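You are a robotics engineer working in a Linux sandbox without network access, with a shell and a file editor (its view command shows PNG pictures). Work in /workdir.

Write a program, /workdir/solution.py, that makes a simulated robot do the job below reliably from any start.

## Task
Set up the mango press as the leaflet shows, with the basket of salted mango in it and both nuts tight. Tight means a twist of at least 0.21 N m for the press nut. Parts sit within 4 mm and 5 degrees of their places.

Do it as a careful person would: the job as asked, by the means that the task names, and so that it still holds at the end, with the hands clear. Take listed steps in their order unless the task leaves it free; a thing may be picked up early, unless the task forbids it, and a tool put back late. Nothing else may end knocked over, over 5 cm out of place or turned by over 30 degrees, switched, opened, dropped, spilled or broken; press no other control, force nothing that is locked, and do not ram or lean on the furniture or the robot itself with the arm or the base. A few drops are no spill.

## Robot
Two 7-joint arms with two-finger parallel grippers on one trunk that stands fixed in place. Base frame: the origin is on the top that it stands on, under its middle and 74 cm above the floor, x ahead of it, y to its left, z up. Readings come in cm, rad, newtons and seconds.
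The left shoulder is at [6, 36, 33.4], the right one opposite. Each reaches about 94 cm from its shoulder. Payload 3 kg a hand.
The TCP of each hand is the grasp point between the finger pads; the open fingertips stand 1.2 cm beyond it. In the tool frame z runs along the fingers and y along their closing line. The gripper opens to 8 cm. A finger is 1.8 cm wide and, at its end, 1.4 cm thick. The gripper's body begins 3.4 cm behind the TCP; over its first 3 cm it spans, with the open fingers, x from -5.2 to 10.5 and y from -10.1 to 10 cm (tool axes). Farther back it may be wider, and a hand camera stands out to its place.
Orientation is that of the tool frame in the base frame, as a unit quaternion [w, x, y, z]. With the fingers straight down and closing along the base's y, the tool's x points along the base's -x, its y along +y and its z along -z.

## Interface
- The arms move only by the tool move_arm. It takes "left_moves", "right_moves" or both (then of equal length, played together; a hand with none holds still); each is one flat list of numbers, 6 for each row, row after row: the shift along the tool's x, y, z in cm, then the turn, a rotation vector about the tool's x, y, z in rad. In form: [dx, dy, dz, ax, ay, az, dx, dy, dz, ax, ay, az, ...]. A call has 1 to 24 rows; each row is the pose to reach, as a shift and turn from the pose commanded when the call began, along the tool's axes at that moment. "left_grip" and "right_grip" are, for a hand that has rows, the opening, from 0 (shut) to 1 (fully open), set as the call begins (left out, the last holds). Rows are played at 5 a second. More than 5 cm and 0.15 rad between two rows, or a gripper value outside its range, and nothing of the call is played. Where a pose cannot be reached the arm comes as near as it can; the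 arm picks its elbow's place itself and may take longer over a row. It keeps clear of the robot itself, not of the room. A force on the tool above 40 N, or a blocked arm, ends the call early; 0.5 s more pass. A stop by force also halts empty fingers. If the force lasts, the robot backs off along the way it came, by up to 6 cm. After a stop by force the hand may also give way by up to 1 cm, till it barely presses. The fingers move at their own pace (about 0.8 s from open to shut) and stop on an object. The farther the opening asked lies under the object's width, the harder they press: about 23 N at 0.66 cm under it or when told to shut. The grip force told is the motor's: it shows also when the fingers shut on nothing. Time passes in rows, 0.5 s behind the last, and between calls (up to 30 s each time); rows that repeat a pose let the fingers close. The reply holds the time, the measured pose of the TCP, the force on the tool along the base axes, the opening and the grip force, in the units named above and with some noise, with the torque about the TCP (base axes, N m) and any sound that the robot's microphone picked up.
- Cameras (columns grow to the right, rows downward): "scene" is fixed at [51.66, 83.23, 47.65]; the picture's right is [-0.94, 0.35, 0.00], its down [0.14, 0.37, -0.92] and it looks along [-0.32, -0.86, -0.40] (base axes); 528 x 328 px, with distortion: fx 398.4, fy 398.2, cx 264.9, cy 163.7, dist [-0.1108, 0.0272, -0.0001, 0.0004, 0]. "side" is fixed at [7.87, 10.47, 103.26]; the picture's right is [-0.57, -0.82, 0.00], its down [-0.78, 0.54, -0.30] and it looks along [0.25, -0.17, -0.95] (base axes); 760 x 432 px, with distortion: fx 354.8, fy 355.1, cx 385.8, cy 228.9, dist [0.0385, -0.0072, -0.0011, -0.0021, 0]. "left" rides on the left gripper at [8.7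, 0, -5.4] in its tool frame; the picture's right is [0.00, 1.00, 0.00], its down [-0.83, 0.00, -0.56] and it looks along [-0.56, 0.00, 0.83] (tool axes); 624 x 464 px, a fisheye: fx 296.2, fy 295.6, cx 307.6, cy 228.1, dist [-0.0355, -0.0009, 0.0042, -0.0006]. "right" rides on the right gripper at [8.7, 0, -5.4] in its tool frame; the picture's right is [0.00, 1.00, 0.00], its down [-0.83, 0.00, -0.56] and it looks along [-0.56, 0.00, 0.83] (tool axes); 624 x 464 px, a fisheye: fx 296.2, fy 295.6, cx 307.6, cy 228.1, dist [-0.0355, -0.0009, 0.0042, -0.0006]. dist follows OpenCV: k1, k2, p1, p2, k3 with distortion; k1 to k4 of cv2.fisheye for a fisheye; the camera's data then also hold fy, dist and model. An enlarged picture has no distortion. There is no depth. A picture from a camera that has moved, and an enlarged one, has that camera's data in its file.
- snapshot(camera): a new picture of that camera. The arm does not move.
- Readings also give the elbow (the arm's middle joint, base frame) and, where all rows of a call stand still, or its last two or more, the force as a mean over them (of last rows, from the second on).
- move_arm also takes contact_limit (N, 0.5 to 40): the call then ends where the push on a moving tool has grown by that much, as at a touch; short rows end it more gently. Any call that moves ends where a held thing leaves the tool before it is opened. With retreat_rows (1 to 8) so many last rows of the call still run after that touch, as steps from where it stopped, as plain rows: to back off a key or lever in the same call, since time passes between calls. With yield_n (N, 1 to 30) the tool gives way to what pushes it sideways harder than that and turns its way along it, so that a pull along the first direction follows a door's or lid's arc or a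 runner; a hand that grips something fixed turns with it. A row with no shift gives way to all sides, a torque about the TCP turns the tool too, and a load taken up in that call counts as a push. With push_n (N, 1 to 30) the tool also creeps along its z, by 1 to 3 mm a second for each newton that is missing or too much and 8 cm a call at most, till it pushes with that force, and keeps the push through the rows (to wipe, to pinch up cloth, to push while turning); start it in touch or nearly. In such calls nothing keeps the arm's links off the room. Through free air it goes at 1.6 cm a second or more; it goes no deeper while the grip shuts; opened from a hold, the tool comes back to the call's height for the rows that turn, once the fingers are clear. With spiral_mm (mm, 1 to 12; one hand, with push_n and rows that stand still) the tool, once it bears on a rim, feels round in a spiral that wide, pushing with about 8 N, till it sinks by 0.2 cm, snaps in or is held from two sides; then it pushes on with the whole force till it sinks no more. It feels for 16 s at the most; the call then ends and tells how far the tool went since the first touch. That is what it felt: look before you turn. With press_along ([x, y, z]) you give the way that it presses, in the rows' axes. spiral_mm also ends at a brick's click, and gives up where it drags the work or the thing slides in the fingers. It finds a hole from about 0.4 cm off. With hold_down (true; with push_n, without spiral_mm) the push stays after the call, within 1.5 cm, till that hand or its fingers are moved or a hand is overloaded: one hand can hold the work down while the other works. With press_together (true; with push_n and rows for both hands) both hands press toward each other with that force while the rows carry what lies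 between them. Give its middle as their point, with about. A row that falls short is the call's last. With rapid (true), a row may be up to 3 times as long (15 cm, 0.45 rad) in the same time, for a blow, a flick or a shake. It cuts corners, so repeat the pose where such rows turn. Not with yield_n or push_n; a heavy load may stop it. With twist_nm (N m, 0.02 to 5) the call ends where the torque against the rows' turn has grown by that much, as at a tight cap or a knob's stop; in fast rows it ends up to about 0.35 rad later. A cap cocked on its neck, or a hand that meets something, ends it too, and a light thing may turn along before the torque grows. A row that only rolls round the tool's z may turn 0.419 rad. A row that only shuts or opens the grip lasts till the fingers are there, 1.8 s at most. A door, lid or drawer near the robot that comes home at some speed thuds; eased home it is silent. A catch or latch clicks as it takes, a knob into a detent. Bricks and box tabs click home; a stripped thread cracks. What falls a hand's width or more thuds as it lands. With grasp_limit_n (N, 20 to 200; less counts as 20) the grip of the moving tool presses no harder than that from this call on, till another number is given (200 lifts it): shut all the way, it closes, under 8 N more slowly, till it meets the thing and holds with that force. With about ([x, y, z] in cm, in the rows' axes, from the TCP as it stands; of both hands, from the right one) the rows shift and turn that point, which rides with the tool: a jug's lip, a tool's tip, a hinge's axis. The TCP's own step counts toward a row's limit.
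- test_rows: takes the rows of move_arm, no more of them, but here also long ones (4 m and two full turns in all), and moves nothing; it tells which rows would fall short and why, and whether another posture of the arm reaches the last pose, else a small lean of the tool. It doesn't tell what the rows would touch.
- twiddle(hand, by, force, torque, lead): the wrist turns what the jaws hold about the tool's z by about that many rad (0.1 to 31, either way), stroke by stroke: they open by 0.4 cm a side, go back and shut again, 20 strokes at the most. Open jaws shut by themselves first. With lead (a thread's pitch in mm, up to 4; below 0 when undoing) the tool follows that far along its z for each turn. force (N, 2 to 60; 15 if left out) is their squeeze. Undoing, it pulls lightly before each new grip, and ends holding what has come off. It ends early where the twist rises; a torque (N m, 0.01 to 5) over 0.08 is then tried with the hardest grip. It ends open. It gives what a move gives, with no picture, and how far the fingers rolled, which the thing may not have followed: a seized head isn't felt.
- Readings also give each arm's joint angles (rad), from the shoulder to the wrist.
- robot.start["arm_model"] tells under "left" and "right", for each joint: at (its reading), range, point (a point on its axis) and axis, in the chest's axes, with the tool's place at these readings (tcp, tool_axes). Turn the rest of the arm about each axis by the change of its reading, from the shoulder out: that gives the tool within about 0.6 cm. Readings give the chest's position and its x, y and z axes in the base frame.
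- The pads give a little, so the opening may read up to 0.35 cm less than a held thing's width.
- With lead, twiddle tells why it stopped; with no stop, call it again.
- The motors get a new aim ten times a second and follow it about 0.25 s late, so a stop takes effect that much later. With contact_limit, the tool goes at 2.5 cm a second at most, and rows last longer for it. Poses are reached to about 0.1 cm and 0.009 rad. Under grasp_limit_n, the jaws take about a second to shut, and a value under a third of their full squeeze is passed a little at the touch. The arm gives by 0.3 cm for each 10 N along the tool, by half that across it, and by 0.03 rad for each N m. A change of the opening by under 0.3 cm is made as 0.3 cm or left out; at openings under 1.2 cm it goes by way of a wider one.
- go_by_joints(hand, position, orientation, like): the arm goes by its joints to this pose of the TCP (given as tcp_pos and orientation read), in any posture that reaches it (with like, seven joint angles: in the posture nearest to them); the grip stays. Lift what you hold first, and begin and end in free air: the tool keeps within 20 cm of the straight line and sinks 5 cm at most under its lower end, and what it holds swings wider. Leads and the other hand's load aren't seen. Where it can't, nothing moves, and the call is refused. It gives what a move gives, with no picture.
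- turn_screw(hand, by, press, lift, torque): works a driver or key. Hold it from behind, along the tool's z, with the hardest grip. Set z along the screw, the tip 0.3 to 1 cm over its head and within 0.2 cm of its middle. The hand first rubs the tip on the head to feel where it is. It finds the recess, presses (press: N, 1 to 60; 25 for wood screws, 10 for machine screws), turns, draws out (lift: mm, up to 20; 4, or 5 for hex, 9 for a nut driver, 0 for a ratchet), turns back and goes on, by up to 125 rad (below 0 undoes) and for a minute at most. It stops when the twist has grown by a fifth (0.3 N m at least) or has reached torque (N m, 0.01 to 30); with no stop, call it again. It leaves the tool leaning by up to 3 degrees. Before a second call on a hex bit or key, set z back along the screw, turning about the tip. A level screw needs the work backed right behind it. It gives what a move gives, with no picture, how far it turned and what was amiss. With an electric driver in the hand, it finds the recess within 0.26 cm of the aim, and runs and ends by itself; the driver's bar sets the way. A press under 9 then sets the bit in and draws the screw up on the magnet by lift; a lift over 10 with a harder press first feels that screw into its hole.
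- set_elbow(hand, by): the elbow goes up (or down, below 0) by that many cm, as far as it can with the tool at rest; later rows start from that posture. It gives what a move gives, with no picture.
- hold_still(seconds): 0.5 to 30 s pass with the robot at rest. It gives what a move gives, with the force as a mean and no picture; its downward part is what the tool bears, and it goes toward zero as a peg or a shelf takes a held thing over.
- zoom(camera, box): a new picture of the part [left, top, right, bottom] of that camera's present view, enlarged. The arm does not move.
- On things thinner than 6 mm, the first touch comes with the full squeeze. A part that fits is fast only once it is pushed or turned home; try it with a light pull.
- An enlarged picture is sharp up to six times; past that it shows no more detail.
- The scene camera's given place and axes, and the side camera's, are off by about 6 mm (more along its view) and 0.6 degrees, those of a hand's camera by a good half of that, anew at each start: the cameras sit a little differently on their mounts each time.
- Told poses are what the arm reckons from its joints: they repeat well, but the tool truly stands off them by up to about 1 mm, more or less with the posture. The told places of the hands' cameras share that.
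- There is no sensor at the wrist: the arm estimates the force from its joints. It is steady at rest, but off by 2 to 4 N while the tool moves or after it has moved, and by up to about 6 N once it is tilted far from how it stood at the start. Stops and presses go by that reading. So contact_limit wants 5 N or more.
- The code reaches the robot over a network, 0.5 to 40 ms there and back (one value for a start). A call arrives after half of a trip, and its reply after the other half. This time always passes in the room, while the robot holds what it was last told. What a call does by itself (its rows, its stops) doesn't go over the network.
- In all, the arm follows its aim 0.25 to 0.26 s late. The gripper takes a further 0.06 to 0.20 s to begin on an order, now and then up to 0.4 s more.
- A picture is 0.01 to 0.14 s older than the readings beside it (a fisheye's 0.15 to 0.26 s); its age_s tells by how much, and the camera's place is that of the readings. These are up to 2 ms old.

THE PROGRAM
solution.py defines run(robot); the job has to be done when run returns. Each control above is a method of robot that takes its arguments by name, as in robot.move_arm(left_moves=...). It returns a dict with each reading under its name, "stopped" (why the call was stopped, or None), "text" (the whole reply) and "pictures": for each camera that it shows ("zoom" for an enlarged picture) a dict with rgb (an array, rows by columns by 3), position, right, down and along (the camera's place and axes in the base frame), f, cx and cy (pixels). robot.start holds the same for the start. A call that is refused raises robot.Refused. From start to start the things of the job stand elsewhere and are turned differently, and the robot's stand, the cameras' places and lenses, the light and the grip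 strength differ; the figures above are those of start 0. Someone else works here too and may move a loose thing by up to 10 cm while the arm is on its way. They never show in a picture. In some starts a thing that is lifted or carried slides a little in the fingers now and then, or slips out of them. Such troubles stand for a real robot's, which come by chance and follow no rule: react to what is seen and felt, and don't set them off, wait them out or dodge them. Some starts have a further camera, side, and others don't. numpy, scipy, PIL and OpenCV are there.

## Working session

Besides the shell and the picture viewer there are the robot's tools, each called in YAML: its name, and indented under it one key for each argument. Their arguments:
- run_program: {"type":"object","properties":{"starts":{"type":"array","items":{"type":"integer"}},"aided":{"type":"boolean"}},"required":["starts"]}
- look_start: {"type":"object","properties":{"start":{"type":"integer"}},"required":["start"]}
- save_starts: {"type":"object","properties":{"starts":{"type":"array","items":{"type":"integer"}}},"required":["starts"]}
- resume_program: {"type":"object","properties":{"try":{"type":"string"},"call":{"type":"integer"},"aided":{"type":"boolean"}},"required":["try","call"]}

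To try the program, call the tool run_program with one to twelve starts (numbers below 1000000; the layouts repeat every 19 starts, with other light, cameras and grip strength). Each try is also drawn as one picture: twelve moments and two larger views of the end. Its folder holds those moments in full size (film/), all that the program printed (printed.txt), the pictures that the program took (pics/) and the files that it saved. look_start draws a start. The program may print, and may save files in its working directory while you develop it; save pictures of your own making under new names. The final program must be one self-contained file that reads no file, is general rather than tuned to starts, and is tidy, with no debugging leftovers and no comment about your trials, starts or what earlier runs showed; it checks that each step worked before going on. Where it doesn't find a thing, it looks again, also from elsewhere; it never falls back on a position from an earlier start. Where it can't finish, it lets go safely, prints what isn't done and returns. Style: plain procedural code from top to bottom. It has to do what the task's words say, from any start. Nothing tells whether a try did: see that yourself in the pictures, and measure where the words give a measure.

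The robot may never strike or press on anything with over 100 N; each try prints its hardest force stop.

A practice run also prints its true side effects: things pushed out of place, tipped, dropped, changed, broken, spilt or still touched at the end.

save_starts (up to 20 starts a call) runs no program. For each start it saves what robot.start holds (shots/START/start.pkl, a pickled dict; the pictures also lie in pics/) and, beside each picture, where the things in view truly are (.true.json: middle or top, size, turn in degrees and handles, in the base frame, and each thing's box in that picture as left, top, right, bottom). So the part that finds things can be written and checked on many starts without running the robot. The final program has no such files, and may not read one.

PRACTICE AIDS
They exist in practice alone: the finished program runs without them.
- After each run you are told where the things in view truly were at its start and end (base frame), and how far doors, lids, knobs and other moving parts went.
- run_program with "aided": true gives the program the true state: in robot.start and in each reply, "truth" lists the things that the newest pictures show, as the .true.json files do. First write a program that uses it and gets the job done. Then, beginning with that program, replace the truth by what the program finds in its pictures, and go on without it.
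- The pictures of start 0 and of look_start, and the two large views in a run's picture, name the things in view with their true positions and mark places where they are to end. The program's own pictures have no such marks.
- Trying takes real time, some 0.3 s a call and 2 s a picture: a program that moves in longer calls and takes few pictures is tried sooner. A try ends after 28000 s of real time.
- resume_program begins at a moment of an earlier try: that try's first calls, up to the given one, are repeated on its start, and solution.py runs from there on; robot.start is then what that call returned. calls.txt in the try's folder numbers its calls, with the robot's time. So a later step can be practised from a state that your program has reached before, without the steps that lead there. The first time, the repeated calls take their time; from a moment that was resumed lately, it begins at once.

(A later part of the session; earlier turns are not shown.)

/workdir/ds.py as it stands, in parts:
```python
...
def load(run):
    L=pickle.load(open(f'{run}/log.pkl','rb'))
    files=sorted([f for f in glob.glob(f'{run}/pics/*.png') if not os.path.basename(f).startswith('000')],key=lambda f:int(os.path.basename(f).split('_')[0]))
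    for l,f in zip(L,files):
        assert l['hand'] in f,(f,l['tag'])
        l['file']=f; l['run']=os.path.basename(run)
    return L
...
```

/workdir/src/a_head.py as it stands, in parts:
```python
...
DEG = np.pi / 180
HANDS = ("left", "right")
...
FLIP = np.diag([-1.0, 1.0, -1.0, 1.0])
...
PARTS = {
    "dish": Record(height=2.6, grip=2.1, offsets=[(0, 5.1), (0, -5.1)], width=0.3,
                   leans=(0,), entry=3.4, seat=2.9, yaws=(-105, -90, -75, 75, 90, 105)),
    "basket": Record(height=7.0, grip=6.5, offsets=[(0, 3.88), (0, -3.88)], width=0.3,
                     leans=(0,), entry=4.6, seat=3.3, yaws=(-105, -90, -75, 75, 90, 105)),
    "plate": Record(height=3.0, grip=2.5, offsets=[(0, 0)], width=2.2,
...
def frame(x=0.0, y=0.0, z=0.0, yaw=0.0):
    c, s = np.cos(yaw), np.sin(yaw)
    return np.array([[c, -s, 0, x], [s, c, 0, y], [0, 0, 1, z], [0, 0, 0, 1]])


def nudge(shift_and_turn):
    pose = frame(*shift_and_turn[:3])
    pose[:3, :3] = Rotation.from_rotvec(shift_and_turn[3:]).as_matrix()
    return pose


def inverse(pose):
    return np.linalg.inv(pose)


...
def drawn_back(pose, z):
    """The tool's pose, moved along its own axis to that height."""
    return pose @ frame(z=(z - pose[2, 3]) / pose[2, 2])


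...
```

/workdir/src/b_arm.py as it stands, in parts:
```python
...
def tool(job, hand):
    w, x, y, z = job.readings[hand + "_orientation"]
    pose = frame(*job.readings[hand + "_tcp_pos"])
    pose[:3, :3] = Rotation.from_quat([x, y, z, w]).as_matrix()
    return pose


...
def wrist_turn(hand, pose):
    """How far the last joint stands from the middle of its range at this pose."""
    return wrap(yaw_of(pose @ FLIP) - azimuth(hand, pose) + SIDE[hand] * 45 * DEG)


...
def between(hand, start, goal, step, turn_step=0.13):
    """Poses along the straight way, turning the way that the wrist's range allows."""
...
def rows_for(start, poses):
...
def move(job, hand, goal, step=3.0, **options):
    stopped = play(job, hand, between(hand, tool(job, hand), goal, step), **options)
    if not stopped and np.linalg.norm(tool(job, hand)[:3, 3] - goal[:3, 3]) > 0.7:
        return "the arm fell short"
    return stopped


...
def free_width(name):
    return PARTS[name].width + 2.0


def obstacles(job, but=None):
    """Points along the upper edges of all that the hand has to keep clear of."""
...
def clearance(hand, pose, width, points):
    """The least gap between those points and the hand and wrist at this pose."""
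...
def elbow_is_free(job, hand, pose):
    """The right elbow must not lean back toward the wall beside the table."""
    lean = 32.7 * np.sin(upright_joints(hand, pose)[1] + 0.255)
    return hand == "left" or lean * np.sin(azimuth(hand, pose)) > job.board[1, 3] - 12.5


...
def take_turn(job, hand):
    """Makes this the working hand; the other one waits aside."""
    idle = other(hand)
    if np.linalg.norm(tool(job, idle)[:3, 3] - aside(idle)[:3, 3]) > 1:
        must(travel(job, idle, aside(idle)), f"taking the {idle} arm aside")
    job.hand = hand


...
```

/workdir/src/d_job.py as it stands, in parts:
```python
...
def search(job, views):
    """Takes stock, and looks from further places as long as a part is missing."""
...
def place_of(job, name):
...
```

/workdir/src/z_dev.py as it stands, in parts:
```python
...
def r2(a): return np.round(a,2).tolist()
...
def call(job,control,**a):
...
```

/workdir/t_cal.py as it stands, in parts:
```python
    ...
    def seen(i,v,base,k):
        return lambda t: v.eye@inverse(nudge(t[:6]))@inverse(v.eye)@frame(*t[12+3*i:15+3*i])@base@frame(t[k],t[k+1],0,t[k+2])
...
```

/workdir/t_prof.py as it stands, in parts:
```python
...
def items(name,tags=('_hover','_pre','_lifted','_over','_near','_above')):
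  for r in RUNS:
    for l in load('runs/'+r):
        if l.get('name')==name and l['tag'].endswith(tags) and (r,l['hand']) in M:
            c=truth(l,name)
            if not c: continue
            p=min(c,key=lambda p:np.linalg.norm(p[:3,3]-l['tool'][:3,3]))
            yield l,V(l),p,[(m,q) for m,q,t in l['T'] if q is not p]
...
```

View /workdir/m.png

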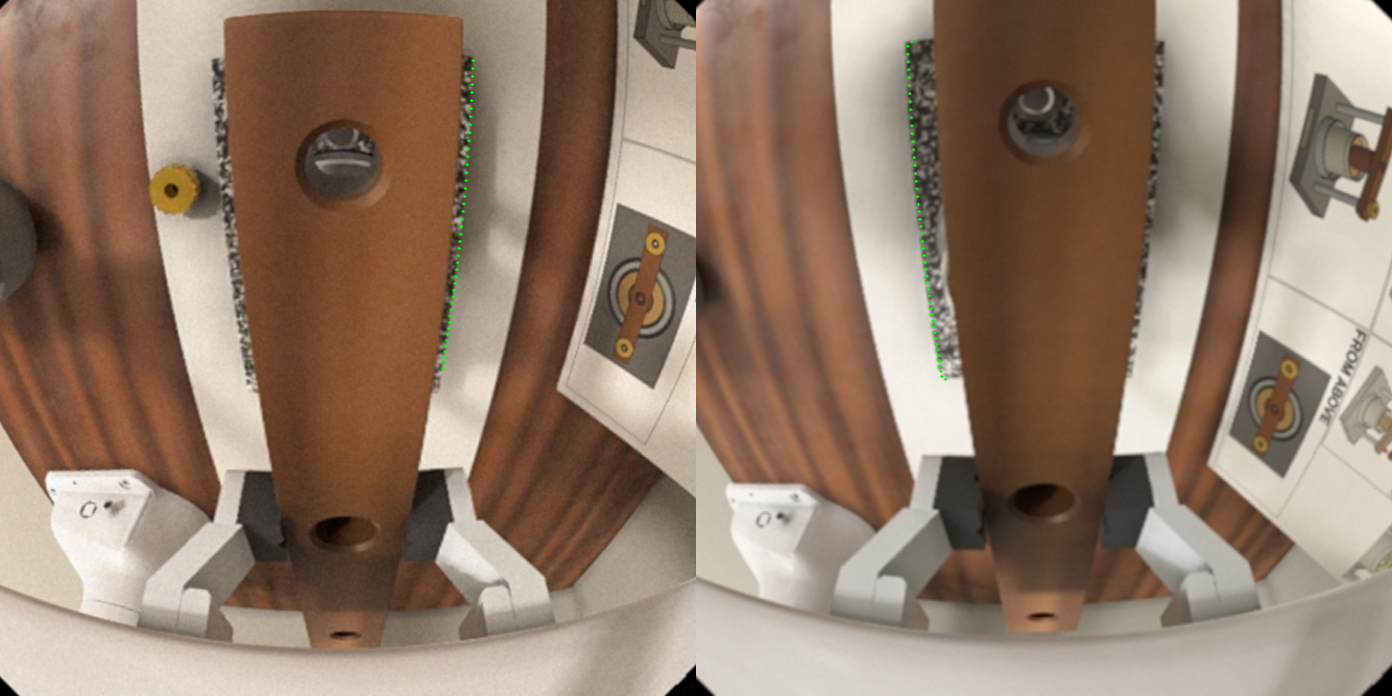

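```bash
cd /workdir && cat src/t_park.py; cat plancheck.py; ls runs | tr '\n' ' '; for r in runs/01[4568]*; do echo $r; head -c 1500 $r/printed.txt; done; grep -n "test_rows" runs/021_start36/calls.txt | tail -32 | head -6 | cut -c1-200
```

```text
def run(robot):
    job=Record(robot=robot,readings=robot.start)
    for h in HANDS: rise(job,h,34,3.0)
    for h in HANDS: park(job,h)
    for h,parks in (('left',[(52,36,37,0),(59,36,39,0),(58,26,39,0),(57,43,38,0)]),('right',[(45,36,40,0),(59,36,39,0),(55,52,38,0),(35,70,36,0)])):
        o=other(h); k=SIDE[o]
        travel(job,h,pointing_down(35,3*SIDE[h],25,-90*DEG*SIDE[h]))
        for p in parks:
            travel(job,o,pointing_down(p[0],p[1]*k,p[2],p[3]),2.0)
            like=[float(a) for a in upright_joints(o,tool(job,o))]
            call(job,'go_by_joints',hand=o,like=like,position=job.readings[o+'_tcp_pos'],orientation=job.readings[o+'_orientation'])
            print(h,'other parked',p,job.readings[o+'_elbow'])
            for x in (17,22,28,34,41):
                line=''
                for y in (21,26,31,37):
                    for yaw in range(-150,210,30):
                        g=pointing_down(x,y*k,2.2,yaw*DEG*k)
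                        line+='#' if in_reach(job,h,[drawn_back(g,21),g]) else '.'
                    line+='  '
                print('  x',x,line)
        park(job,o); park(job,h)
import pickle,numpy as np,json,glob
import solution as s
NAMES={'brine dish':'dish','mango basket':'basket','pressing plate':'plate','pressure block':'block','press bar':'bar','press nut':'nut','press bed':'bed'}
s.in_reach=lambda *a:True
s.take_turn=lambda job,h:None
for st in range(19):
    things=[]
    for f in glob.glob(f'shots/{st}/pics/*.true.json'):
        for t in json.load(open(f))['things']:
            if t['name'] in NAMES and not any(t['centre']==u['centre'] for u in things): things.append(t)
    loose=[(NAMES[t['name']],s.frame(*t['centre'][:2],0.8,t['yaw']*s.DEG)) for t in things if 'bed' not in t['name']]
    b=[t for t in things if 'bed' in t['name']]
    bed=s.frame(*b[0]['centre'][:2],0.8) if b else s.frame(33,-1.7 if st==2 else 3.3,0.8) if st!=15 else s.frame(28,-1.7,0.8)
    job=s.Record(bed=bed,board=s.at_height(bed,0),loose=loose,built=[],hand='left')
    out=[]
    for name,y in (('dish',0),('basket',0),('plate',0),('block',0),('bar',0),('nut',7.8),('nut',-7.8)):
        place=[p for n,p in job.loose if n==name][0]; seat=s.frame(0,y,s.PARTS[name].seat-0.8)
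        try:
            c=s.plan_carry(job,name,place,seat); job.hand=c.hand
            out.append(f"{name} {c.hand[0]} {s.yaw_of(c.grasp@s.FLIP)/s.DEG:.0f}>{c.yaw/s.DEG:.0f} r{s.clearance(c.hand,c.grasp,s.free_width(name),s.obstacles(job,place)):.1f} L{s.tilt_of(c.grasp)/s.DEG:.0f} c{c.cost:.0f}")
        except s.Trouble as e: out.append('!!!'+name)
        job.loose=[(n,p) for n,p in job.loose if p is not place]; job.built.append((name,seat@s.frame(yaw=np.pi/2)))
    print(st,' | '.join(out[2:]))
002_start0 003_start0 004_start0 005_start0 006_start0 007_start0 008_start0 009_start0 010_start0 011_start1 012_start1 013_start1 014_start1 015_start1 016_start1 017_start13 017_start17 017_start4 017_start9 018_start17 019_start19 019_start20 019_start21 019_start22 019_start23 019_start24 019_start25 019_start26 019_start27 019_start28 019_start29 019_start30 020_start20 020_start4 021_start24 021_start28 021_start31 021_start32 021_start33 021_start34 021_start35 021_start36 runs/014_start1
park [45.  36.  39.9] yaw 0 elbow [-2.9  35.51 64.81] along -8.9 side -0.5 J [-0.031, -0.532, 0.026, 2.423, 0.014, 1.25, -0.012]
park [ 45. -36.  40.] yaw 0 elbow [ -2.79 -36.89  64.78] along -8.8 side -0.9 J [0.058, -0.531, -0.047, 2.419, -0.026, 1.253, 0.023]
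bed [ 41.  -23.   33.6] yaw 43 elbow [ -2.92 -38.8   64.71] along -9.3 side 0.5 J [0.328, -0.546, 0.024, 2.594, 0.017, 1.094, -0.414]
bed [37.  -9.8 27.3] yaw 87 elbow [  2.91 -36.99  65.92] along -3.0 side 1.2 J [0.593, -0.351, 0.11, 2.606, 0.044, 0.888, -0.843]
bed [33.   3.4 21.1] yaw 130 elbow [ 10.   -29.79  65.19] along 7.4 side 0.2 J [0.764, -0.028, 0.206, 2.45, 0.002, 0.717, -1.304]
above [31.  13.6 21.1] yaw 137 elbow [ 13.5  -24.5   63.03] along 13.6 side -1.5 J [0.831, 0.183, 0.278, 2.18, -0.072, 0.784, -1.23]
above [28.9 23.7 21. ] yaw 144 elbow [ 16.1  -18.51  59.11] along 19.9 side -3.2 J [0.92, 0.421, 0.314, 1.843, -0.166, 0.902, -1.196]
above [26.8 33.9 21. ] yaw 150 elbow [ 16.81 -11.6   52.3 ] along 26.5 side -3.4 J [1.065, 0.709, 0.295, 1.375, -0.216, 1.093, -1.222]
down [26.8 33.9 12.1] yaw 150 elbow [ 18.39 -10.01  48.81] along 28.4 side -4.5 J [1.03, 0.836, 0.333, 1.41, -0.305, 0.942, -1.175]
down [26.8 34.   9. ] yaw 150 elbow [18.8 -9.2 47. ] along 29.3 side -4.6 J [1.037, 0.897, 0.325, 1.382, -0.318, 0.922, -1.18]
up [26.8 33.8 18.7] yaw 150 elbow [ 17.9  -11.59  51.5 ] along 26.8 side -4.4 J [1.009, 0.742, 0.367, 1.398, -0.284, 1.051, -1.187]
up [26.9 33.9 22. ] yaw 150 elbow [ 17.6  -11.99  5runs/015_start1
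now [33.   3.3 21. ] yaw 130 elbow [ 17.2 -34.6  64. ] along 7.5 side -8.4 J [-0.688, 0.269, 1.649, 2.435, -0.393, 0.771, -1.014]
left [45.1 36.1 39.9] yaw 0 elbow [-2.59 31.11 64.51] along -8.6 side -4.9 J [-0.309, -0.548, 0.258, 2.417, 0.145, 1.26, -0.133]
park [33.6  1.1 22.1] yaw 123 elbow [ 17.17 -37.29  64.11] along 5.6 side -9.7 J [-0.902, 0.319, 1.827, 2.471, -0.44, 0.803, -0.894]
park [34.4 -1.  23.1] yaw 115 elbow [ 17.3  -40.    63.78] along 4.0 side -11.3 J [-1.044, 0.382, 1.927, 2.498, -0.48, 0.846, -0.764]
park [35.1 -3.3 24.2] yaw 108 elbow [ 17.  -42.8  63.4] along 2.2 side -12.7 J [-1.166, 0.449, 2.011, 2.522, -0.525, 0.892, -0.656]
park [35.7 -5.4 25.2] yaw 101 elbow [ 16.4  -45.01  63.02] along 0.8 side -13.7 J [-1.265, 0.501, 2.077, 2.541, -0.553, 0.941, -0.546]
   up [35.7 -5.3 25.2] yaw 101 elbow [  9.7  -39.19  65.68] along 0.3 side -4.9 J [-1.785, 0.29, 2.587, 2.564, -0.211, 0.841, -0.806]
time_s: 299.6
park [36.3 -7.6 26.3] yaw 94 elbow [  9.69 -42.    65.3 ] along -1.4 side -6.9 J [-1.768, 0.37, 2.519, 2.585, -0.269, 0.883, -0.682]
park [37.  -9.8 27.4] yaw 87 elbow [  9.41 -44.5   64.81] along -2.9 side -8.7 J [-1.773, 0.442, 2.482, 2.597, -0.337, 0.932, -0.55]
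   up [37.  -9.8 27.3] yaw 87 elbow [  7.8  -42.61  65.3 ] along -2.9 side -6.2 J [-1.93, 0.398, 2.637, 2.599, -0.244, 0.911, -0.623]
time_s: 302.1
park [ 37.8 -12.   28.5] yaw 79 elbow [  7.6  -45.29  64.68] along -4.3 side -8.4 J [-1.904, 0.473, 2.562, 2.606, -0.309, 0.962, -0.497]
   up [ runs/016_start1
now [33.   3.3 21. ] yaw 130 elbow [ 17.2  -34.62  63.99] along 7.5 side -8.4 J [-0.688, 0.269, 1.649, 2.435, -0.393, 0.771, -1.014]
left [45.1 36.1 39.9] yaw 0 elbow [-2.61 31.1  64.49] along -8.6 side -4.9 J [-0.309, -0.548, 0.258, 2.417, 0.145, 1.26, -0.133]
[ 0.97 -0.03  0.    2.45  0.    0.72 -1.3 ] [-0.   -0.53  0.    2.42  0.    1.25 -0.  ]
None
reset [33.1  3.3 27.1] yaw 130 elbow [  8.29 -32.7   65.79] along 4.0 side -0.0 J [0.969, -0.131, 0.0, 2.391, -0.009, 0.881, -1.29]
time_s: 300.4
left_tcp_pos: [45.07, 36.09, 39.89]
left_orientation: [0.001, -0.001, 1.0, -0.002]
left_wrist_force: [0.7, 0.0, -0.2]
left_wrist_torque: [0.16, -0.09, 0.03]
left_opening: 8.0
left_gripper_force: 0.3
left_joint angles: [-0.309, -0.548, 0.258, 2.417, 0.145, 1.26, -0.133]
left_elbow: [-2.59, 31.11, 64.51]
right_tcp_pos: [33.1, 3.3, 27.09]
right_orientation: [0.001, 0.906, -0.424, 0.004]
right_wrist_force: [1.4, 0.5, -0.7]
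right_wrist_torque: [0.08, 0.01, 0.01]
right_opening: 5.19
right_gripper_force: 0.1
right_joint angles: [0.969, -0.131, 0.0, 2.391, -0.009, 0.881, -1.29]
right_elbow: [8.29, -32.7, 65.79]
chest position: [-0.0, 0.01, 33.39]
chest axes: [[1.0, 0.0, 0.0], [0.0, 1.0, 0.0], [0.0, 0.0, 1.0]]
park [35.  -3.3 29.1] yaw 108 elbow [  5.7  -36.81  66.1 ] along -0.8 side -0.3 J [0.874, -0.281, -0.031, 2.489, -0.005, 0.934, -1.04]
park [37.1 -9.8 31.4] yaw 87 elbow [  2.69 -39.69  65.7 ] along -4.9 side -0.7 J [0.757, -0.408, -0.051, 2.541, -0.031, 1.011, -0.787]
park [ 39.  -16.3 runs/018_start17
left other parked (52, 36, 37, 0) [4.89, -35.89, 66.0]
  x 17 .....#..###.  ............  ............  ............  
  x 22 ###.########  .........###  ...........#  ............  
  x 28 ##..########  ###.########  ###.########  ###.########  
  x 34 ##..########  ##..########  ##..########  ##..########  
  x 41 ##..########  ##..########  ............  ............  
left other parked (59, 36, 39, 0) [11.39, -36.01, 65.59]
  x 17 .....#...##.  ............  ............  ............  
  x 22 ###.########  .........###  ...........#  ............  
  x 28 ##..########  ###.########  ###.########  ###.########  
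  x 34 ##..########  ##..########  ##..########  ##..########  
  x 41 ##..########  ##..########  ##..########  ............  
left other parked (58, 26, 39, 0) [11.29, -34.72, 65.61]
  x 17 .....#..###.  ............  ............  ............  
  x 22 ###.########  .........###  .........###  ............  
  x 28 ##..########  ###.########  ###.########  ###.########  
  x 34 ##..########  ##..########  ##..########  ##..########  
  x 41 ##..########  ##..########  ##..########  ............  
left other parked (57, 43, 38, 0) [9.99, -36.69, 65.8]
  x 17 .....#...##.  ............  ............  ............  
  x 22 ###.###.####  .........###  ............  ............  
  x 28 ##..########  ###.########  ###.########  ###.########  
  x 34 ##..########  ##..########  ##..########  ##..########  
  x 41 ##..########  ##..########  ##..########  ...........118:118 156.6 s test_rows
119:119 156.6 s test_rows
155:155 201.9 s test_rows
156:156 201.9 s test_rows
193:193 250.4 s test_rows
194:194 250.4 s test_rows
```

```bash
cd /workdir && sed -n '188,200p' runs/021_start36/calls.txt | cut -c1-100; cat > src/t_reach.py <<'E'

def restore(robot,run,i):
    l=pickle.load(open(f'/workdir/runs/{run}/log.pkl','rb'))
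    mount={h:[e['mount'] for e in l[:i] if e['hand']==h][-1] for h in HANDS}
    e=l[i-1]
    return Record(robot=robot,readings=robot.start,hand=e['hand'],mount=mount,board=e['board'],bed=e['bed'],loose=e['loose'],built=e['built'],barred=[],carried=None)
def run(robot):
    job=restore(robot,'021_start36',32)
    job.built.append(('block',frame(0,0,8.5)))
    call(job,'hold_still',seconds=0.5)
    name='bar'; place=place_of(job,name); part=PARTS[name]; width=free_width(name); points=obstacles(job,place); seat=frame(0,0,13)
    print(job.loose and [(n,r2(p[:3,3])) for n,p in job.loose])
    def test(hand,ws):
        start=last=tool(job,hand); poses=[]
        for w in ws: poses+=between(hand,last,w,99,1.5); last=w
        t=call(job,'test_rows',**{hand+'_moves':rows_for(start,poses)})['text']
        return t[t.index('(row'):][7:70] if 'fall short' in t else 'ok'
    for hand in HANDS:
        take_turn(job,hand)
        for x in (0,-3,3,-5.5,5.5,-8,8):
          for lean in (0,-8,8,-16,16):
            grip = part.grip + 1.2 * (np.cos(lean * DEG) - 1) + 0.9 * abs(np.sin(lean * DEG))
            hold = nudge([0, 0, 0, 0, lean * DEG, 0]) @ frame(x, 0, grip) @ FLIP
            for yaw in (-90,90):
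                g=frame(*place[:3,3],yaw*DEG)@inverse(hold)
                if g[1,3]<-29.5 or abs(wrist_turn(hand,g))>155*DEG: continue
                print(hand[0],x,lean,yaw,r2(g[:2,3]),'room',round(clearance(hand,g,width,points),1),elbow_is_free(job,hand,g),test(hand,[drawn_back(g,21),g]))
E
cat src/a_head.py src/b_arm.py src/c_vision.py src/d_job.py src/z_dev.py src/t_reach.py > solution.py
```

```text
188 243.6 s move_arm
189 245.1 s move_arm
190 246.1 s hold_still
191 246.1 s snapshot
192 250.4 s move_arm
193 250.4 s test_rows
194 250.4 s test_rows
195 250.4 s test_rows
196 250.4 s test_rows
197 250.5 s test_rows
198 250.5 s test_rows
199 250.5 s test_rows
200 250.5 s test_rows
```

resume_program:
  try: "021_start36"
  call: 192

```text
start 36: the program ran to its end; ended at 252 s after 61 calls; force stops 0; side effects: none; picture: runs/022_start36/film.png
truly, at the start (base frame, cm): brine dish middle [33.2, 12.8, 2.1], turned -90.0 degrees; mango basket middle [33.8, -26.2, 4.3], turned -90.0 degrees; pressing plate middle [17.0, 18.1, 2.3], turned -179.0 degrees; pressure block middle [32.9, 23.5, 3.5], turned 46.0 degrees; press bar middle [18.8, -28.9, 1.6], turned -90.0 degrees; press nut middle [23.7, -26.8, 1.5], turned -123.0 degrees; press nut middle [23.4, -32.7, 1.5], turned -110.0 degrees; mango press leaflet middle [54.1, -8.0, 13.3], turned -91.0 degrees; press bed middle [28.0, -6.7, 8.6], turned -90.0 degrees; press work board middle [28.0, -6.7, 0.4], turned -90.0 degrees
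truly, at the end (base frame, cm): brine dish middle [28.0, -6.7, 4.2], turned -104.0 degrees; mango basket middle [28.1, -6.7, 6.8], turned -62.0 degrees; pressing plate middle [28.0, -6.7, 10.0], turned 176.0 degrees; pressure block middle [28.0, -6.8, 12.0], turned 41.0 degrees; press bar middle [18.8, -28.9, 1.6], turned -90.0 degrees; press nut middle [23.7, -26.8, 1.5], turned -123.0 degrees; press nut middle [23.4, -32.7, 1.5], turned -110.0 degrees; mango press leaflet middle [54.1, -8.0, 13.3], turned -91.0 degrees
hort by 5.1 cm and 0.122 ra
l -8 16 -90 [18.77, -20.98] room 0.0 True ok
l 8 0 90 [18.77, -20.98] room 1.6 True  the arm would meet the other arm; short by 0.5 cm and 0.035 ra
l 8 -8 90 [18.77, -20.98] room -0.7 True ok
l 8 8 90 [18.77, -20.98] room 1.9 True  the arm would meet the other arm; short by 2.3 cm and 0.175 ra
l 8 -16 90 [18.77, -20.98] room 0.0 True ok
l 8 16 90 [18.77, -20.98] room 1.6 True  the arm would meet the other arm; short by 3.2 cm and 0.227 ra
r 0 0 90 [18.77, -28.98] room 0.2 True  joint 2, 4 at its end (1 is at the shoulder); short by 8.7 cm 
r 0 -8 90 [18.77, -28.98] room 0.2 True  the arm would meet the robot's body; short by 6.6 cm and 0.244
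r 0 8 90 [18.77, -28.98] room 0.2 True  joint 2, 4 at its end (1 is at the shoulder); short by 10.8 cm
r 0 -16 90 [18.77, -28.98] room -4.8 True  joint 2, 4 at its end (1 is at the shoulder); short by 2.5 cm 
r 0 16 90 [18.77, -28.98] room 0.1 True  joint 2, 4 at its end (1 is at the shoulder); short by 12.4 cm
r 3 0 90 [18.77, -25.98] room 0.0 True  joint 2, 4 at its end (1 is at the shoulder); short by 7.9 cm 
r 3 -8 90 [18.77, -25.98] room 0.0 True  joint 2, 4 at its end (1 is at the shoulder); short by 4.8 cm 
r 3 8 90 [18.77, -25.98] room 0.0 True  joint 2, 4 at its end (1 is at the shoulder); short by 9.8 cm 
r 3 -16 90 [18.77, -25.98] room -4.8 True  joint 2, 4 at its end (1 is at the shoulder); short by 17.9 cm
r 3 16 90 [18.77, -25.98] room 0.0 True  the arm would meet the robot's body; short by 11.8 cm and 0.43
r 5.5 0 90 [18.77, -23.48] room 0.7 True  joint 2, 4 at its end (1 is at the shoulder); short by 6.9 cm 
r 5.5 -8 90 [18.77, -23.48] room 1.0 True  joint 2, 4 at its end (1 is at the shoulder); short by 2.5 cm 
r 5.5 8 90 [18.77, -23.48] room 0.7 True  joint 2, 4 at its end (1 is at the shoulder); short by 9.3 cm 
r 5.5 -16 90 [18.77, -23.48] room -4.9 True  joint 2, 4 at its end (1 is at the shoulder); short by 13.1 cm
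r 5.5 16 90 [18.77, -23.48] room 0.7 True  the arm would meet the robot's body; short by 11.3 cm and 0.41
r 8 0 90 [18.77, -20.98] room 2.1 True  joint 2, 4 at its end (1 is at the shoulder); short by 5.5 cm 
r 8 -8 90 [18.77, -20.98] room 1.3 True  joint 2, 4 at its end (1 is at the shoulder); short by 17.8 cm
r 8 8 90 [18.77, -20.98] room 1.9 True  joint 2, 4 at its end (1 is at the shoulder); short by 8.6 cm 
r 8 -16 90 [18.77, -20.98] room -4.4 True ok
r 8 16 90 [18.77, -20.98] room 1.6 True  joint 2, 4 at its end (1 is at the shoulder); short by 10.7 cm
```

```bash
cd /workdir && grep "^l " runs/022_start36/printed.txt | sed 's/True//; s/the arm would meet the other arm; short by/MEET/' | cut -c1-75; head -1 runs/022_start36/printed.txt; ls runs/021_start36/pics | head -30 | tr '\n' ' '
```

```text
l 0 0 -90 [18.77, -28.98] room 0.2   MEET 5.8 cm and 0.122 ra
l 0 0 90 [18.77, -28.98] room 0.2   MEET 3.9 cm and 0.262 ra
l 0 -8 -90 [18.77, -28.98] room 0.2   MEET 6.9 cm and 0.157 ra
l 0 -8 90 [18.77, -28.98] room 0.2   MEET 2.8 cm and 0.209 ra
l 0 8 -90 [18.77, -28.98] room 0.2   MEET 2.9 cm and 0.07 rad
l 0 8 90 [18.77, -28.98] room 0.2   MEET 4.7 cm and 0.314 ra
l 0 -16 -90 [18.77, -28.98] room 0.1   MEET 7.5 cm and 0.175 ra
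l 0 -16 90 [18.77, -28.98] room 0.0   the arm would meet the robot's body; 
l 0 16 -90 [18.77, -28.98] room 0.0   the arm would meet the robot's body; 
l 0 16 90 [18.77, -28.98] room 0.1   MEET 5.9 cm and 0.401 ra
l -3 0 -90 [18.77, -25.98] room 0.0   MEET 3.8 cm and 0.087 ra
l -3 -8 -90 [18.77, -25.98] room 0.0   MEET 5.9 cm and 0.122 ra
l -3 8 -90 [18.77, -25.98] room -0.3   the arm would meet the robot's body;
l -3 -16 -90 [18.77, -25.98] room 0.0   MEET 6.7 cm and 0.157 ra
l -3 16 -90 [18.77, -25.98] room 0.0   the arm would meet the robot's body;
l 3 0 90 [18.77, -25.98] room 0.0   MEET 2.9 cm and 0.192 ra
l 3 -8 90 [18.77, -25.98] room -0.3   MEET 1.2 cm and 0.087 ra
l 3 8 90 [18.77, -25.98] room 0.0   MEET 3.9 cm and 0.279 ra
l 3 -16 90 [18.77, -25.98] room 0.0   the arm would meet the robot's body; 
l 3 16 90 [18.77, -25.98] room 0.0   MEET 4.5 cm and 0.314 ra
l -5.5 0 -90 [18.77, -23.48] room 0.7   MEET 1.5 cm and 0.035 ra
l -5.5 -8 -90 [18.77, -23.48] room 0.7   MEET 4.7 cm and 0.105 ra
l -5.5 8 -90 [18.77, -23.48] room -0.7  ok
l -5.5 -16 -90 [18.77, -23.48] room 0.7   MEET 6.1 cm and 0.14 rad
l -5.5 16 -90 [18.77, -23.48] room 0.0  ok
l 5.5 0 90 [18.77, -23.48] room 0.7   MEET 2.0 cm and 0.14 rad
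l 5.5 -8 90 [18.77, -23.48] room -0.7  ok
l 5.5 8 90 [18.77, -23.48] room 0.7   MEET 3.2 cm and 0.227 ra
l 5.5 -16 90 [18.77, -23.48] room 0.0  ok
l 5.5 16 90 [18.77, -23.48] room 0.7   MEET 3.9 cm and 0.279 ra
l -8 0 -90 [18.77, -20.98] room 1.6  ok
l -8 -8 -90 [18.77, -20.98] room 2.0   MEET 2.8 cm and 0.07 rad
l -8 8 -90 [18.77, -20.98] room -0.7  ok
l -8 -16 -90 [18.77, -20.98] room 1.9   MEET 5.1 cm and 0.122 ra
l -8 16 -90 [18.77, -20.98] room 0.0  ok
l 8 0 90 [18.77, -20.98] room 1.6   MEET 0.5 cm and 0.035 ra
l 8 -8 90 [18.77, -20.98] room -0.7  ok
l 8 8 90 [18.77, -20.98] room 1.9   MEET 2.3 cm and 0.175 ra
l 8 -16 90 [18.77, -20.98] room 0.0  ok
l 8 16 90 [18.77, -20.98] room 1.6   MEET 3.2 cm and 0.227 ra
[('bar', [18.77, -28.98, 0.8]), ('nut', [23.67, -26.86, 0.8]), ('nut', [23.4, -32.76, 0.8])]
000_left.json 000_left.png 000_right.json 000_right.png 000_scene.json 000_scene.png 000_side.json 000_side.png 007_left.json 007_left.png 010_right.json 010_right.png 016_right.json 016_right.png 024_right.json 024_right.png 028_right.json 028_right.png 038_left.json 038_left.png 045_left.json 045_left.png 050_left.json 050_left.png 058_left.json 058_left.png 067_left.json 067_left.png 079_left.json 079_left.png 
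```

View /workdir/runs/022_start36/film.png

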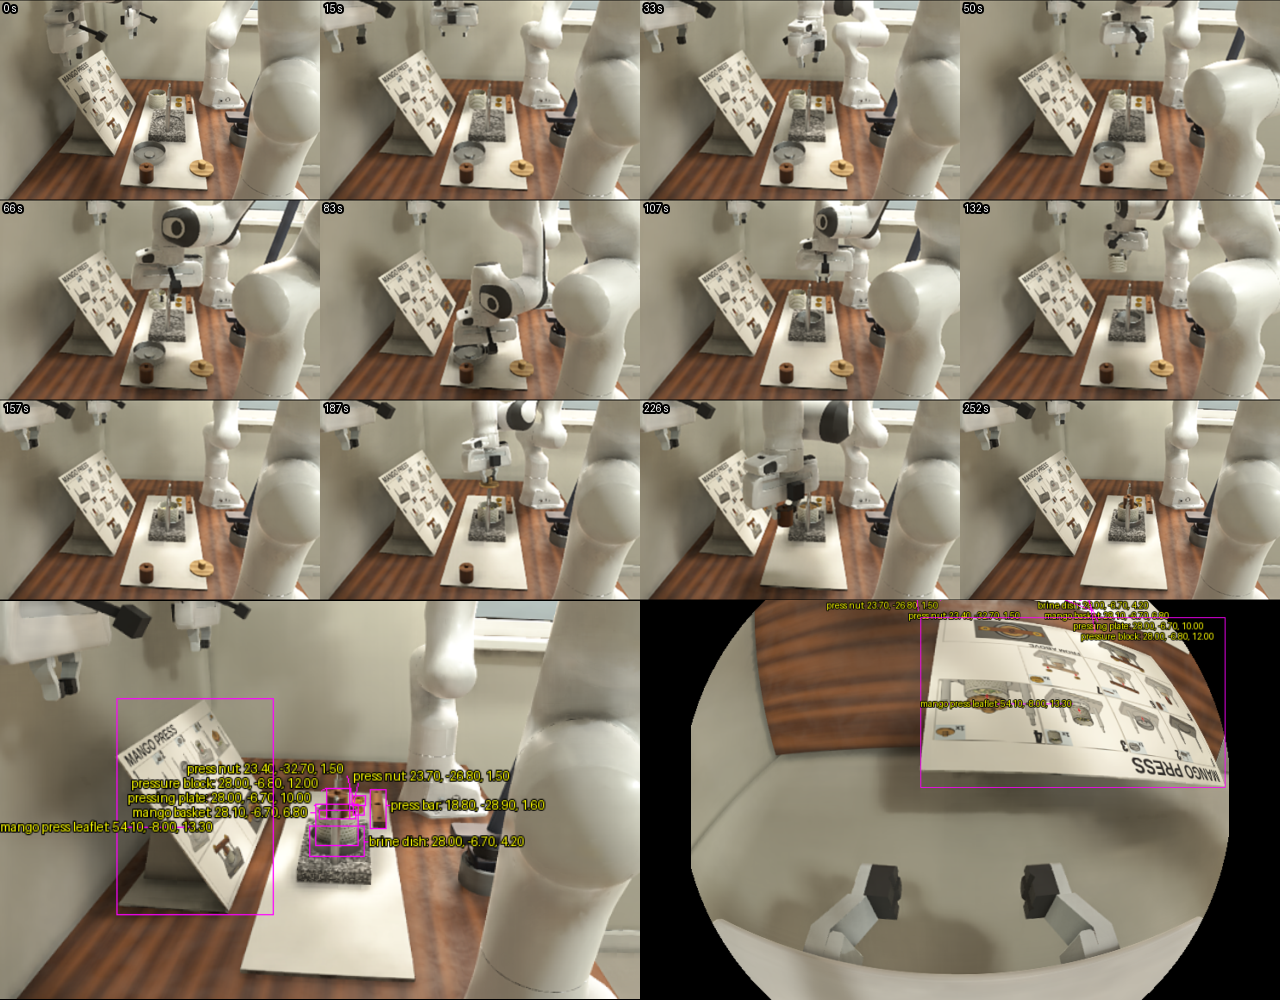

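```bash
cd /workdir && awk '/PLAN block/{f=1} f' runs/021_start31/log.txt | head -24 | cut -c1-190; grep -h "PLAN" runs/021_start{24,28,31,32,34,35}/log.txt | awk '{print $4,$5,$(NF-4),$(NF-2),$NF}' | sort | uniq -c | awk '$5>5 || $4>0' | tr '\n' ';'; echo; for k in held seated press locate; do echo $k; cat runs/021_start*/log.txt | grep "  $k " | grep -v "err \[[0-9-]*[1-9][0-9]*\." | python3 -c "
import sys,re,collections,numpy as np
D=collections.defaultdict(list)
for l in sys.stdin:
    m=re.search(r'([\d.]+)( open [\d.]+)? err \[(.*?)\]',l)
    if m:
        n=l.split()[3] if '$k'!='press' else 'bed'
        D[n].append([float(m[1])]+[float(x) for x in m[3].split(',')])
for n,a in D.items():
    a=np.array(a); print(' ',n,len(a),'support',np.percentile(a[:,0],[0,10,50]).round(2),'xy max',np.hypot(a[:,1],a[:,2]).max().round(2),'z',a[:,3].min(),a[:,3].max())
"; done
```

```text
[201 p26] PLAN block left [35.04, 33.2, 4.4] -45 -> -50 lean 0 cost 5.9 room 3.8
[206 p27]   locate block [35.09, 33.25, 0.79] 0.68 err [0.09, -0.05, -0.01] tilt 0 yaw 157
[216 p28]   locate block [35.14, 33.3, 0.79] 0.75 err [0.14, -0.0, -0.01] tilt 0 yaw 157
[224 p28]   grip 24.2 3.99
[225 p28] LET GO while lifting the block: the arm fell short
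[231 p28] PLAN block left [35.14, 33.3, 4.39] -45 -> -50 lean 0 cost 5.4 room 3.8
[242 p28] go_by_joints  
[244 p29]   locate block [35.02, 33.26, 0.79] 0.69 err [0.12, -0.04, -0.01] tilt 0 yaw 156
[254 p30]   locate block [35.11, 33.3, 0.79] 0.75 err [0.21, -0.0, -0.01] tilt 0 yaw 156
[261 p30]   grip 24.0 3.99
[264 p30]   stop move_arm stopped in row 6 (left hand): the held thing left the tool; the commanded pose is now the measured one [35.15, 33.34, 11.97] [-0.7, 0.5, -1.5]
[264 p30] LET GO while lifting the block: stopped in row 6 (left hand): the held thing left the tool
[269 p30] PLAN block left [35.11, 33.3, 4.39] -45 -> -50 lean 0 cost 5.4 room 3.8
[275 p30] go_by_joints  
[278 p31]   locate block [34.81, 33.4, 0.79] 0.68 err [0.11, -0.1, -0.01] tilt 0 yaw 160
[288 p32]   locate block [34.81, 33.4, 0.8] 0.0 err [9.41, 2.8, 0.0] tilt 0 yaw 147
[288 p32] LET GO the block has been moved
[293 p32] go_by_joints  
[295 p32] PLAN block right [25.52, 30.46, 4.4] 120 -> 130 lean 0 cost 4.6 room 5.6
[302 p33]   locate block [25.51, 30.55, 0.79] 0.56 err [0.11, -0.05, -0.01] tilt 0 yaw 147
[312 p34]   locate block [25.48, 30.61, 0.77] 0.61 err [0.08, 0.01, -0.03] tilt 0 yaw 147
[319 p34]   grip 23.7 3.95
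[320 p34]   stop move_arm stopped in row 5 (right hand): the held thing left the tool; the commanded pose is now the measured one [25.48, 30.66, 10.48] [0.4, -2.7, -0.4]
[320 p34] LET GO while lifting the block: stopped in row 5 (right hand): the held thing left the tool
      1 bar left 0 13.9 3.4;      1 bar left 0 5.5 3.4;      1 bar left 0 7.1 1.3;      1 bar left 0 8.9 0.6;      2 block left 0 5.4 3.8;      1 block left 0 5.9 3.8;      1 block right 0 5.6 1.5;      1 block right 0 5.6 2.8;      1 block right 0 6.1 1.3;      1 dish left 0 5.3 2.6;      1 nut left 0 5.2 3.6;      1 nut left 0 6.4 1.1;      1 nut left 10 5.7 3.1;      1 nut right 0 5.3 1.7;      1 nut right 10 8.7 1.0;      1 nut right 20 8.5 2.0;
held
  dish 24 support [0.62 0.64 0.7 ] xy max 0.16 z -0.13 0.06
  basket 21 support [0.49 0.51 0.6 ] xy max 0.15 z 0.01 0.18
  plate 21 support [0.34 0.36 0.57] xy max 0.17 z 0.0 0.15
  block 21 support [0.44 0.52 0.57] xy max 0.18 z -0.01 0.15
  bar 23 support [0.62 0.64 0.72] xy max 0.16 z -0.04 0.05
  nut 30 support [0.58 0.59 0.62] xy max 0.18 z -0.05 0.16
seated
  dish 8 support [0.56 0.6  0.68] xy max 0.16 z -0.14 0.02
  basket 7 support [0.47 0.51 0.59] xy max 0.15 z -0.04 0.09
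  plate 7 support [0.52 0.56 0.6 ] xy max 0.12 z 0.03 0.12
  block 7 support [0.58 0.58 0.61] xy max 0.2 z -0.27 0.02
  bar 5 support [0.72 0.75 0.83] xy max 0.14 z -0.13 -0.0
  nut 20 support [0.59 0.6  0.67] xy max 0.2 z 0.02 0.37
press
  bed 182 support [0.   0.42 0.57] xy max 6.43 z -0.11 0.18
locate
  dish 17 support [0.39 0.45 0.58] xy max 0.14 z -0.05 0.03
  basket 22 support [0.32 0.33 0.55] xy max 0.91 z -0.7 0.07
  plate 14 support [0.58 0.6  0.65] xy max 0.16 z 0.0 0.1
  block 23 support [0.47 0.51 0.59] xy max 0.21 z -0.03 0.02
  bar 32 support [0.55 0.7  0.74] xy max 0.16 z -0.05 0.06
  nut 22 support [0.55 0.57 0.64] xy max 0.22 z -0.01 0.02
```

```bash
cd /workdir && grep "seated nut" runs/021_start*/log.txt | cut -c15-120; echo; for s in 24 28 31 32 33 34 35 36; do python3 - runs/021_start$s <<'E'
import sys,re,pickle
L=pickle.load(open(sys.argv[1]+'/log.pkl','rb')); seen=set(); out=[]
for l in open(sys.argv[1]+'/log.txt'):
    m=re.match(r'\[\d+ p(\d+)\]   press .*? ([\d.]+) (err (\[.*?\]))?',l.split('] ',1)[0]+'] '+re.sub(r'\] -?[\d.]+ ','] ',l.split('] ',1)[1],1))
    if m and m[1] not in seen:
        seen.add(m[1]); e=L[int(m[1])-1]
        if 0<float(m[2])<0.45: out.append(f"p{m[1]} {e['tag']} {e['plan'] and e['plan']['name']} n{len(e['built'])} {m[2]} {m[4]}")
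print(sys.argv[1][-2:],'; '.join(out))
E
done; grep -n " 22[3-6]\.[0-9] s" runs/021_start31/calls.txt
```

```text
24/log.txt:[544 p56]   seated nut [-0.05, 0.0, 0.09] 0.9 0.69 err [-0.04, 0.04, 0.1] tilt 0 yaw 166
24/log.txt:[735 p58]   seated nut [-0.03, 0.03, -0.02] 0.6 0.68 err [-0.03, -0.03, 0.08] tilt 0 yaw 154
24/log.txt:[783 p64]   seated nut [-0.13, 0.05, 0.16] 0.6 0.76 err [-0.06, 0.09, 0.18] tilt 0 yaw 37
24/log.txt:[1027 p66]   seated nut [-0.03, 0.1, -0.01] 1.0 0.68 err [-0.0, 0.06, 0.1] tilt 0 yaw 22
28/log.txt:[335 p44]   seated nut [-0.04, 0.02, 0.15] 0.5 0.59 err [0.1, 0.06, 0.2] tilt 0 yaw 111
28/log.txt:[584 p46]   seated nut [-0.01, -0.02, 0.04] 0.3 0.69 err [0.09, -0.0, 0.11] tilt 0 yaw 99
28/log.txt:[629 p52]   seated nut [-0.02, -0.02, 0.08] 0.5 0.63 err [0.01, -0.02, 0.05] tilt 0 yaw -16
28/log.txt:[839 p54]   seated nut [-0.02, 0.03, 0.08] 1.1 0.65 err [-0.02, -0.03, 0.09] tilt 0 yaw -85
31/log.txt:[478 p52]   seated nut [-0.07, -0.01, 0.18] 0.6 0.73 err [0.09, -0.07, 0.16] tilt 0 yaw -105
31/log.txt:[739 p54]   seated nut [0.02, 0.06, 0.04] 1.0 0.68 err [0.02, 0.0, 0.04] tilt 0 yaw -116
31/log.txt:[809 p62]   seated nut [-0.08, 0.06, 0.21] 0.7 0.7 err [0.1, 0.0, 0.19] tilt 0 yaw 165
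31/log.txt:[1106 p64]   seated nut [0.06, 0.08, 0.04] 0.5 0.66 err [0.08, -0.12, 0.02] tilt 0 yaw 154
32/log.txt:[366 p45]   seated nut [-0.08, -0.01, 0.29] 0.4 0.68 err [0.18, -0.08, 0.37] tilt 0 yaw -157
32/log.txt:[556 p47]   seated nut [0.02, 0.02, 0.05] 0.2 0.61 err [0.08, -0.05, 0.06] tilt 0 yaw -170
32/log.txt:[602 p53]   seated nut [-0.06, 0.05, 0.16] 0.3 0.72 err [0.07, 0.0, 0.19] tilt 0 yaw -30
32/log.txt:[814 p55]   seated nut [0.02, 0.08, 0.01] 0.4 0.66 err [0.09, -0.0, 0.08] tilt 0 yaw -42
35/log.txt:[349 p46]   seated nut [-0.1, 0.02, 0.1] 1.0 0.64 err [-0.13, -0.08, 0.03] tilt 0 yaw -151
35/log.txt:[614 p48]   seated nut [-0.05, 0.1, 0.08] 0.4 0.6 err [-0.03, -0.17, 0.13] tilt 0 yaw -164
35/log.txt:[663 p54]   seated nut [-0.04, -0.02, 0.12] 0.5 0.65 err [-0.04, -0.13, 0.14] tilt 0 yaw -105
35/log.txt:[866 p56]   seated nut [-0.04, 0.05, 0.18] 1.0 0.6 err [-0.02, -0.01, 0.12] tilt 0 yaw -119

24 
28 
31 p24 check_hold plate n2 0.42 [0.06, 0.0, 0.1]
32 
33 
34 
35 p48 sits_well None n5 0.41 [-0.23, -0.22, 0.06]
36 
164:164 223.6 s move_arm
165:165 225.0 s move_arm<stdin>:4: DeprecationWarning: 'count' is passed as positional argument
<stdin>:4: DeprecationWarning: 'count' is passed as positional argument
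<stdin>:4: DeprecationWarning: 'count' is passed as positional argument
<stdin>:4: DeprecationWarning: 'count' is passed as positional argument
<stdin>:4: DeprecationWarning: 'count' is passed as positional argument
<stdin>:4: DeprecationWarning: 'count' is passed as positional argument
<stdin>:4: DeprecationWarning: 'count' is passed as positional argument
<stdin>:4: DeprecationWarning: 'count' is passed as positional argument
```

```bash
cd /workdir && cat > src/t_lift.py <<'E'

def run(robot):
    job=Record(robot=robot,readings=robot.start,hand='left',board=None)
    print(job.readings['left_joint angles'],job.readings['left_elbow'])
    goal=drawn_back(tool(job,'left'),22.1)
    print(move(job,'left',goal,1.5)); print(job.readings['text'][:900])
    print(move(job,'left',goal,1.5)); print(job.readings['text'][:500])
    print([j['range'] for j in robot.start.get('arm_model',{}).get('left',{}).get('joints',[])])
E
cat src/a_head.py src/b_arm.py src/c_vision.py src/d_job.py src/z_dev.py src/t_lift.py > solution.py; python3 - <<'E'
import pickle
s=pickle.load(open('/workdir/shots/0/start.pkl','rb')); m=s['arm_model']['left']; print(type(m), m.keys() if isinstance(m,dict) else len(m))
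for k,v in m.items():
    print(k,v)
E
```

```text
<class 'dict'> dict_keys(['at', 'range', 'point', 'axis', 'slides', 'tcp', 'tool_axes'])
at [0.17418, -0.12915, 0.08604, 2.18393, 0.01239, 1.08629, 0.25342]
range [[-2.86234, 2.86234], [-1.72788, 1.72788], [-2.86234, 2.86234], [0.10472, 3.03687], [-2.86234, 2.86234], [-0.57596, 3.12414], [-3.64774, 2.07694]]
point [[6.0, 36.0, 0.0], [6.0, 36.0, 0.0], [1.99, 36.71, 31.34], [9.9, 34.59, 32.4], [46.48, 25.0, 21.82], [46.48, 25.0, 21.82], [55.0, 22.79, 11.12]]
axis [[0.0, 0.0, -1.0], [0.1733, 0.9849, 0.0], [0.1269, -0.0223, -0.9917], [0.2566, 0.9665, 0.0111], [-0.8567, 0.2221, 0.4656], [0.2511, 0.968, 0.0002], [-0.0002, -0.0001, 1.0]]
slides [False, False, False, False, False, False, False]
tcp [55.01, 22.8, 1.12]
tool_axes [[-1.0, 0.0003, -0.0002], [0.0003, 1.0, 0.0001], [0.0002, 0.0001, -1.0]]
```

resume_program:
  try: "021_start31"
  call: 164

```text
start 31: the program ran to its end; ended at 228 s after 2 calls; force stops 0; side effects: press block is still touched; picture: runs/023_start31/film.png
truly, at the start (base frame, cm): brine dish middle [38.2, 22.8, 2.1], turned -90.0 degrees; mango basket middle [38.8, -16.2, 4.3], turned -90.0 degrees; pressing plate middle [23.4, 20.7, 2.3], turned -173.0 degrees; pressure block middle [35.0, 33.3, 3.5], turned 157.0 degrees; press bar middle [21.7, -26.1, 1.6], turned -48.0 degrees; press nut middle [23.9, -10.8, 1.5], turned 155.0 degrees; press nut middle [39.2, -25.6, 1.5], turned 177.0 degrees; mango press leaflet middle [58.2, 11.3, 13.3], turned -93.0 degrees; press bed middle [33.0, 3.3, 8.6], turned -90.0 degrees; press work board middle [33.0, 3.3, 0.4], turned -90.0 degrees
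truly, at the end (base frame, cm): brine dish middle [33.0, 3.2, 4.2], turned -122.0 degrees; mango basket middle [33.1, 3.3, 6.8], turned -89.0 degrees; pressing plate middle [33.0, 3.3, 10.0], turned -148.0 degrees; pressure block middle [35.0, 33.4, 21.4], turned 157.0 degrees; press bar middle [21.7, -26.1, 1.6], turned -48.0 degrees; press nut middle [23.9, -10.8, 1.5], turned 155.0 degrees; press nut middle [39.2, -25.6, 1.5], turned 177.0 degrees; mango press leaflet middle [58.2, 11.3, 13.3], turned -93.0 degrees; press bed middle [33.0, 3.3, 8.6], turned -90.0 degrees; press work board middle [33.0, 3.3, 0.4], turned -90.0 degrees
[2.513, -0.204, -2.707, 2.911, -1.091, 0.094, 0.108] [19.1, 41.29, 62.8]
the arm fell short
time_s: 225.0
left_tcp_pos: [35.13, 33.34, 6.78]
left_orientation: [0.001, 0.379, 0.926, 0.0]
left_wrist_force: [-1.1, -1.4, 0.9]
left_wrist_torque: [0.04, -0.1, -0.08]
left_opening: 3.99
left_gripper_force: 23.8
left_joint angles: [2.22, -0.021, -2.182, 3.035, -0.168, 0.096, -0.574]
left_elbow: [14.61, 36.18, 64.9]
left hand out of reach, approached as far as the arm can: row 2 (row 2: joint 4 at its end (1 is at the shoulder); short by 0.5 cm and 0.0 rad)
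right_tcp_pos: [58.01, -26.09, 38.88]
right_orientation: [-0.001, 0.0, 1.0, 0.001]
right_wrist_force: [0.0, -0.4, 0.1]
right_wrist_torque: [-0.03, 0.03, 0.0]
right_opening: 3.43
right_gripper_force: 0.0
right_joint angles: [0.208, -0.091, -0.019, 2.028, 0.0, 1.206, 0.187]
right_elbow: [11.3, -35.08, 65.61]
left joints allow a turn about the tool's z of: [0.698, -2.618]
chest position: [-0.02, 0.0, 33.39]
chest axes: [[1.0, 0.0001, 0.0
None
time_s: 228.4
left_tcp_pos: [35.18, 33.29, 22.18]
left_orientation: [-0.001, 0.38, 0.925, -0.001]
left_wrist_force: [1.3, -0.2, -1.4]
left_wrist_torque: [0.0, 0.27, -0.21]
left_opening: 3.99
left_gripper_force: 24.0
left_joint angles: [2.44, 0.955, -2.22, 2.934, 0.822, 1.093, -1.293]
left_elbow: [-7.31, 16.2, 55.7]
right_tcp_pos: [58.01, -26.08, 38.88]
right_orientation: [-0.001, 0.0, 1.0, 0.001]
right_wrist_force: [-0.4, -0.1, 0.0]
right_wrist_torque: [-0.08, 0.0, -0.01]
right_opening: 3.43
rig
[]
```

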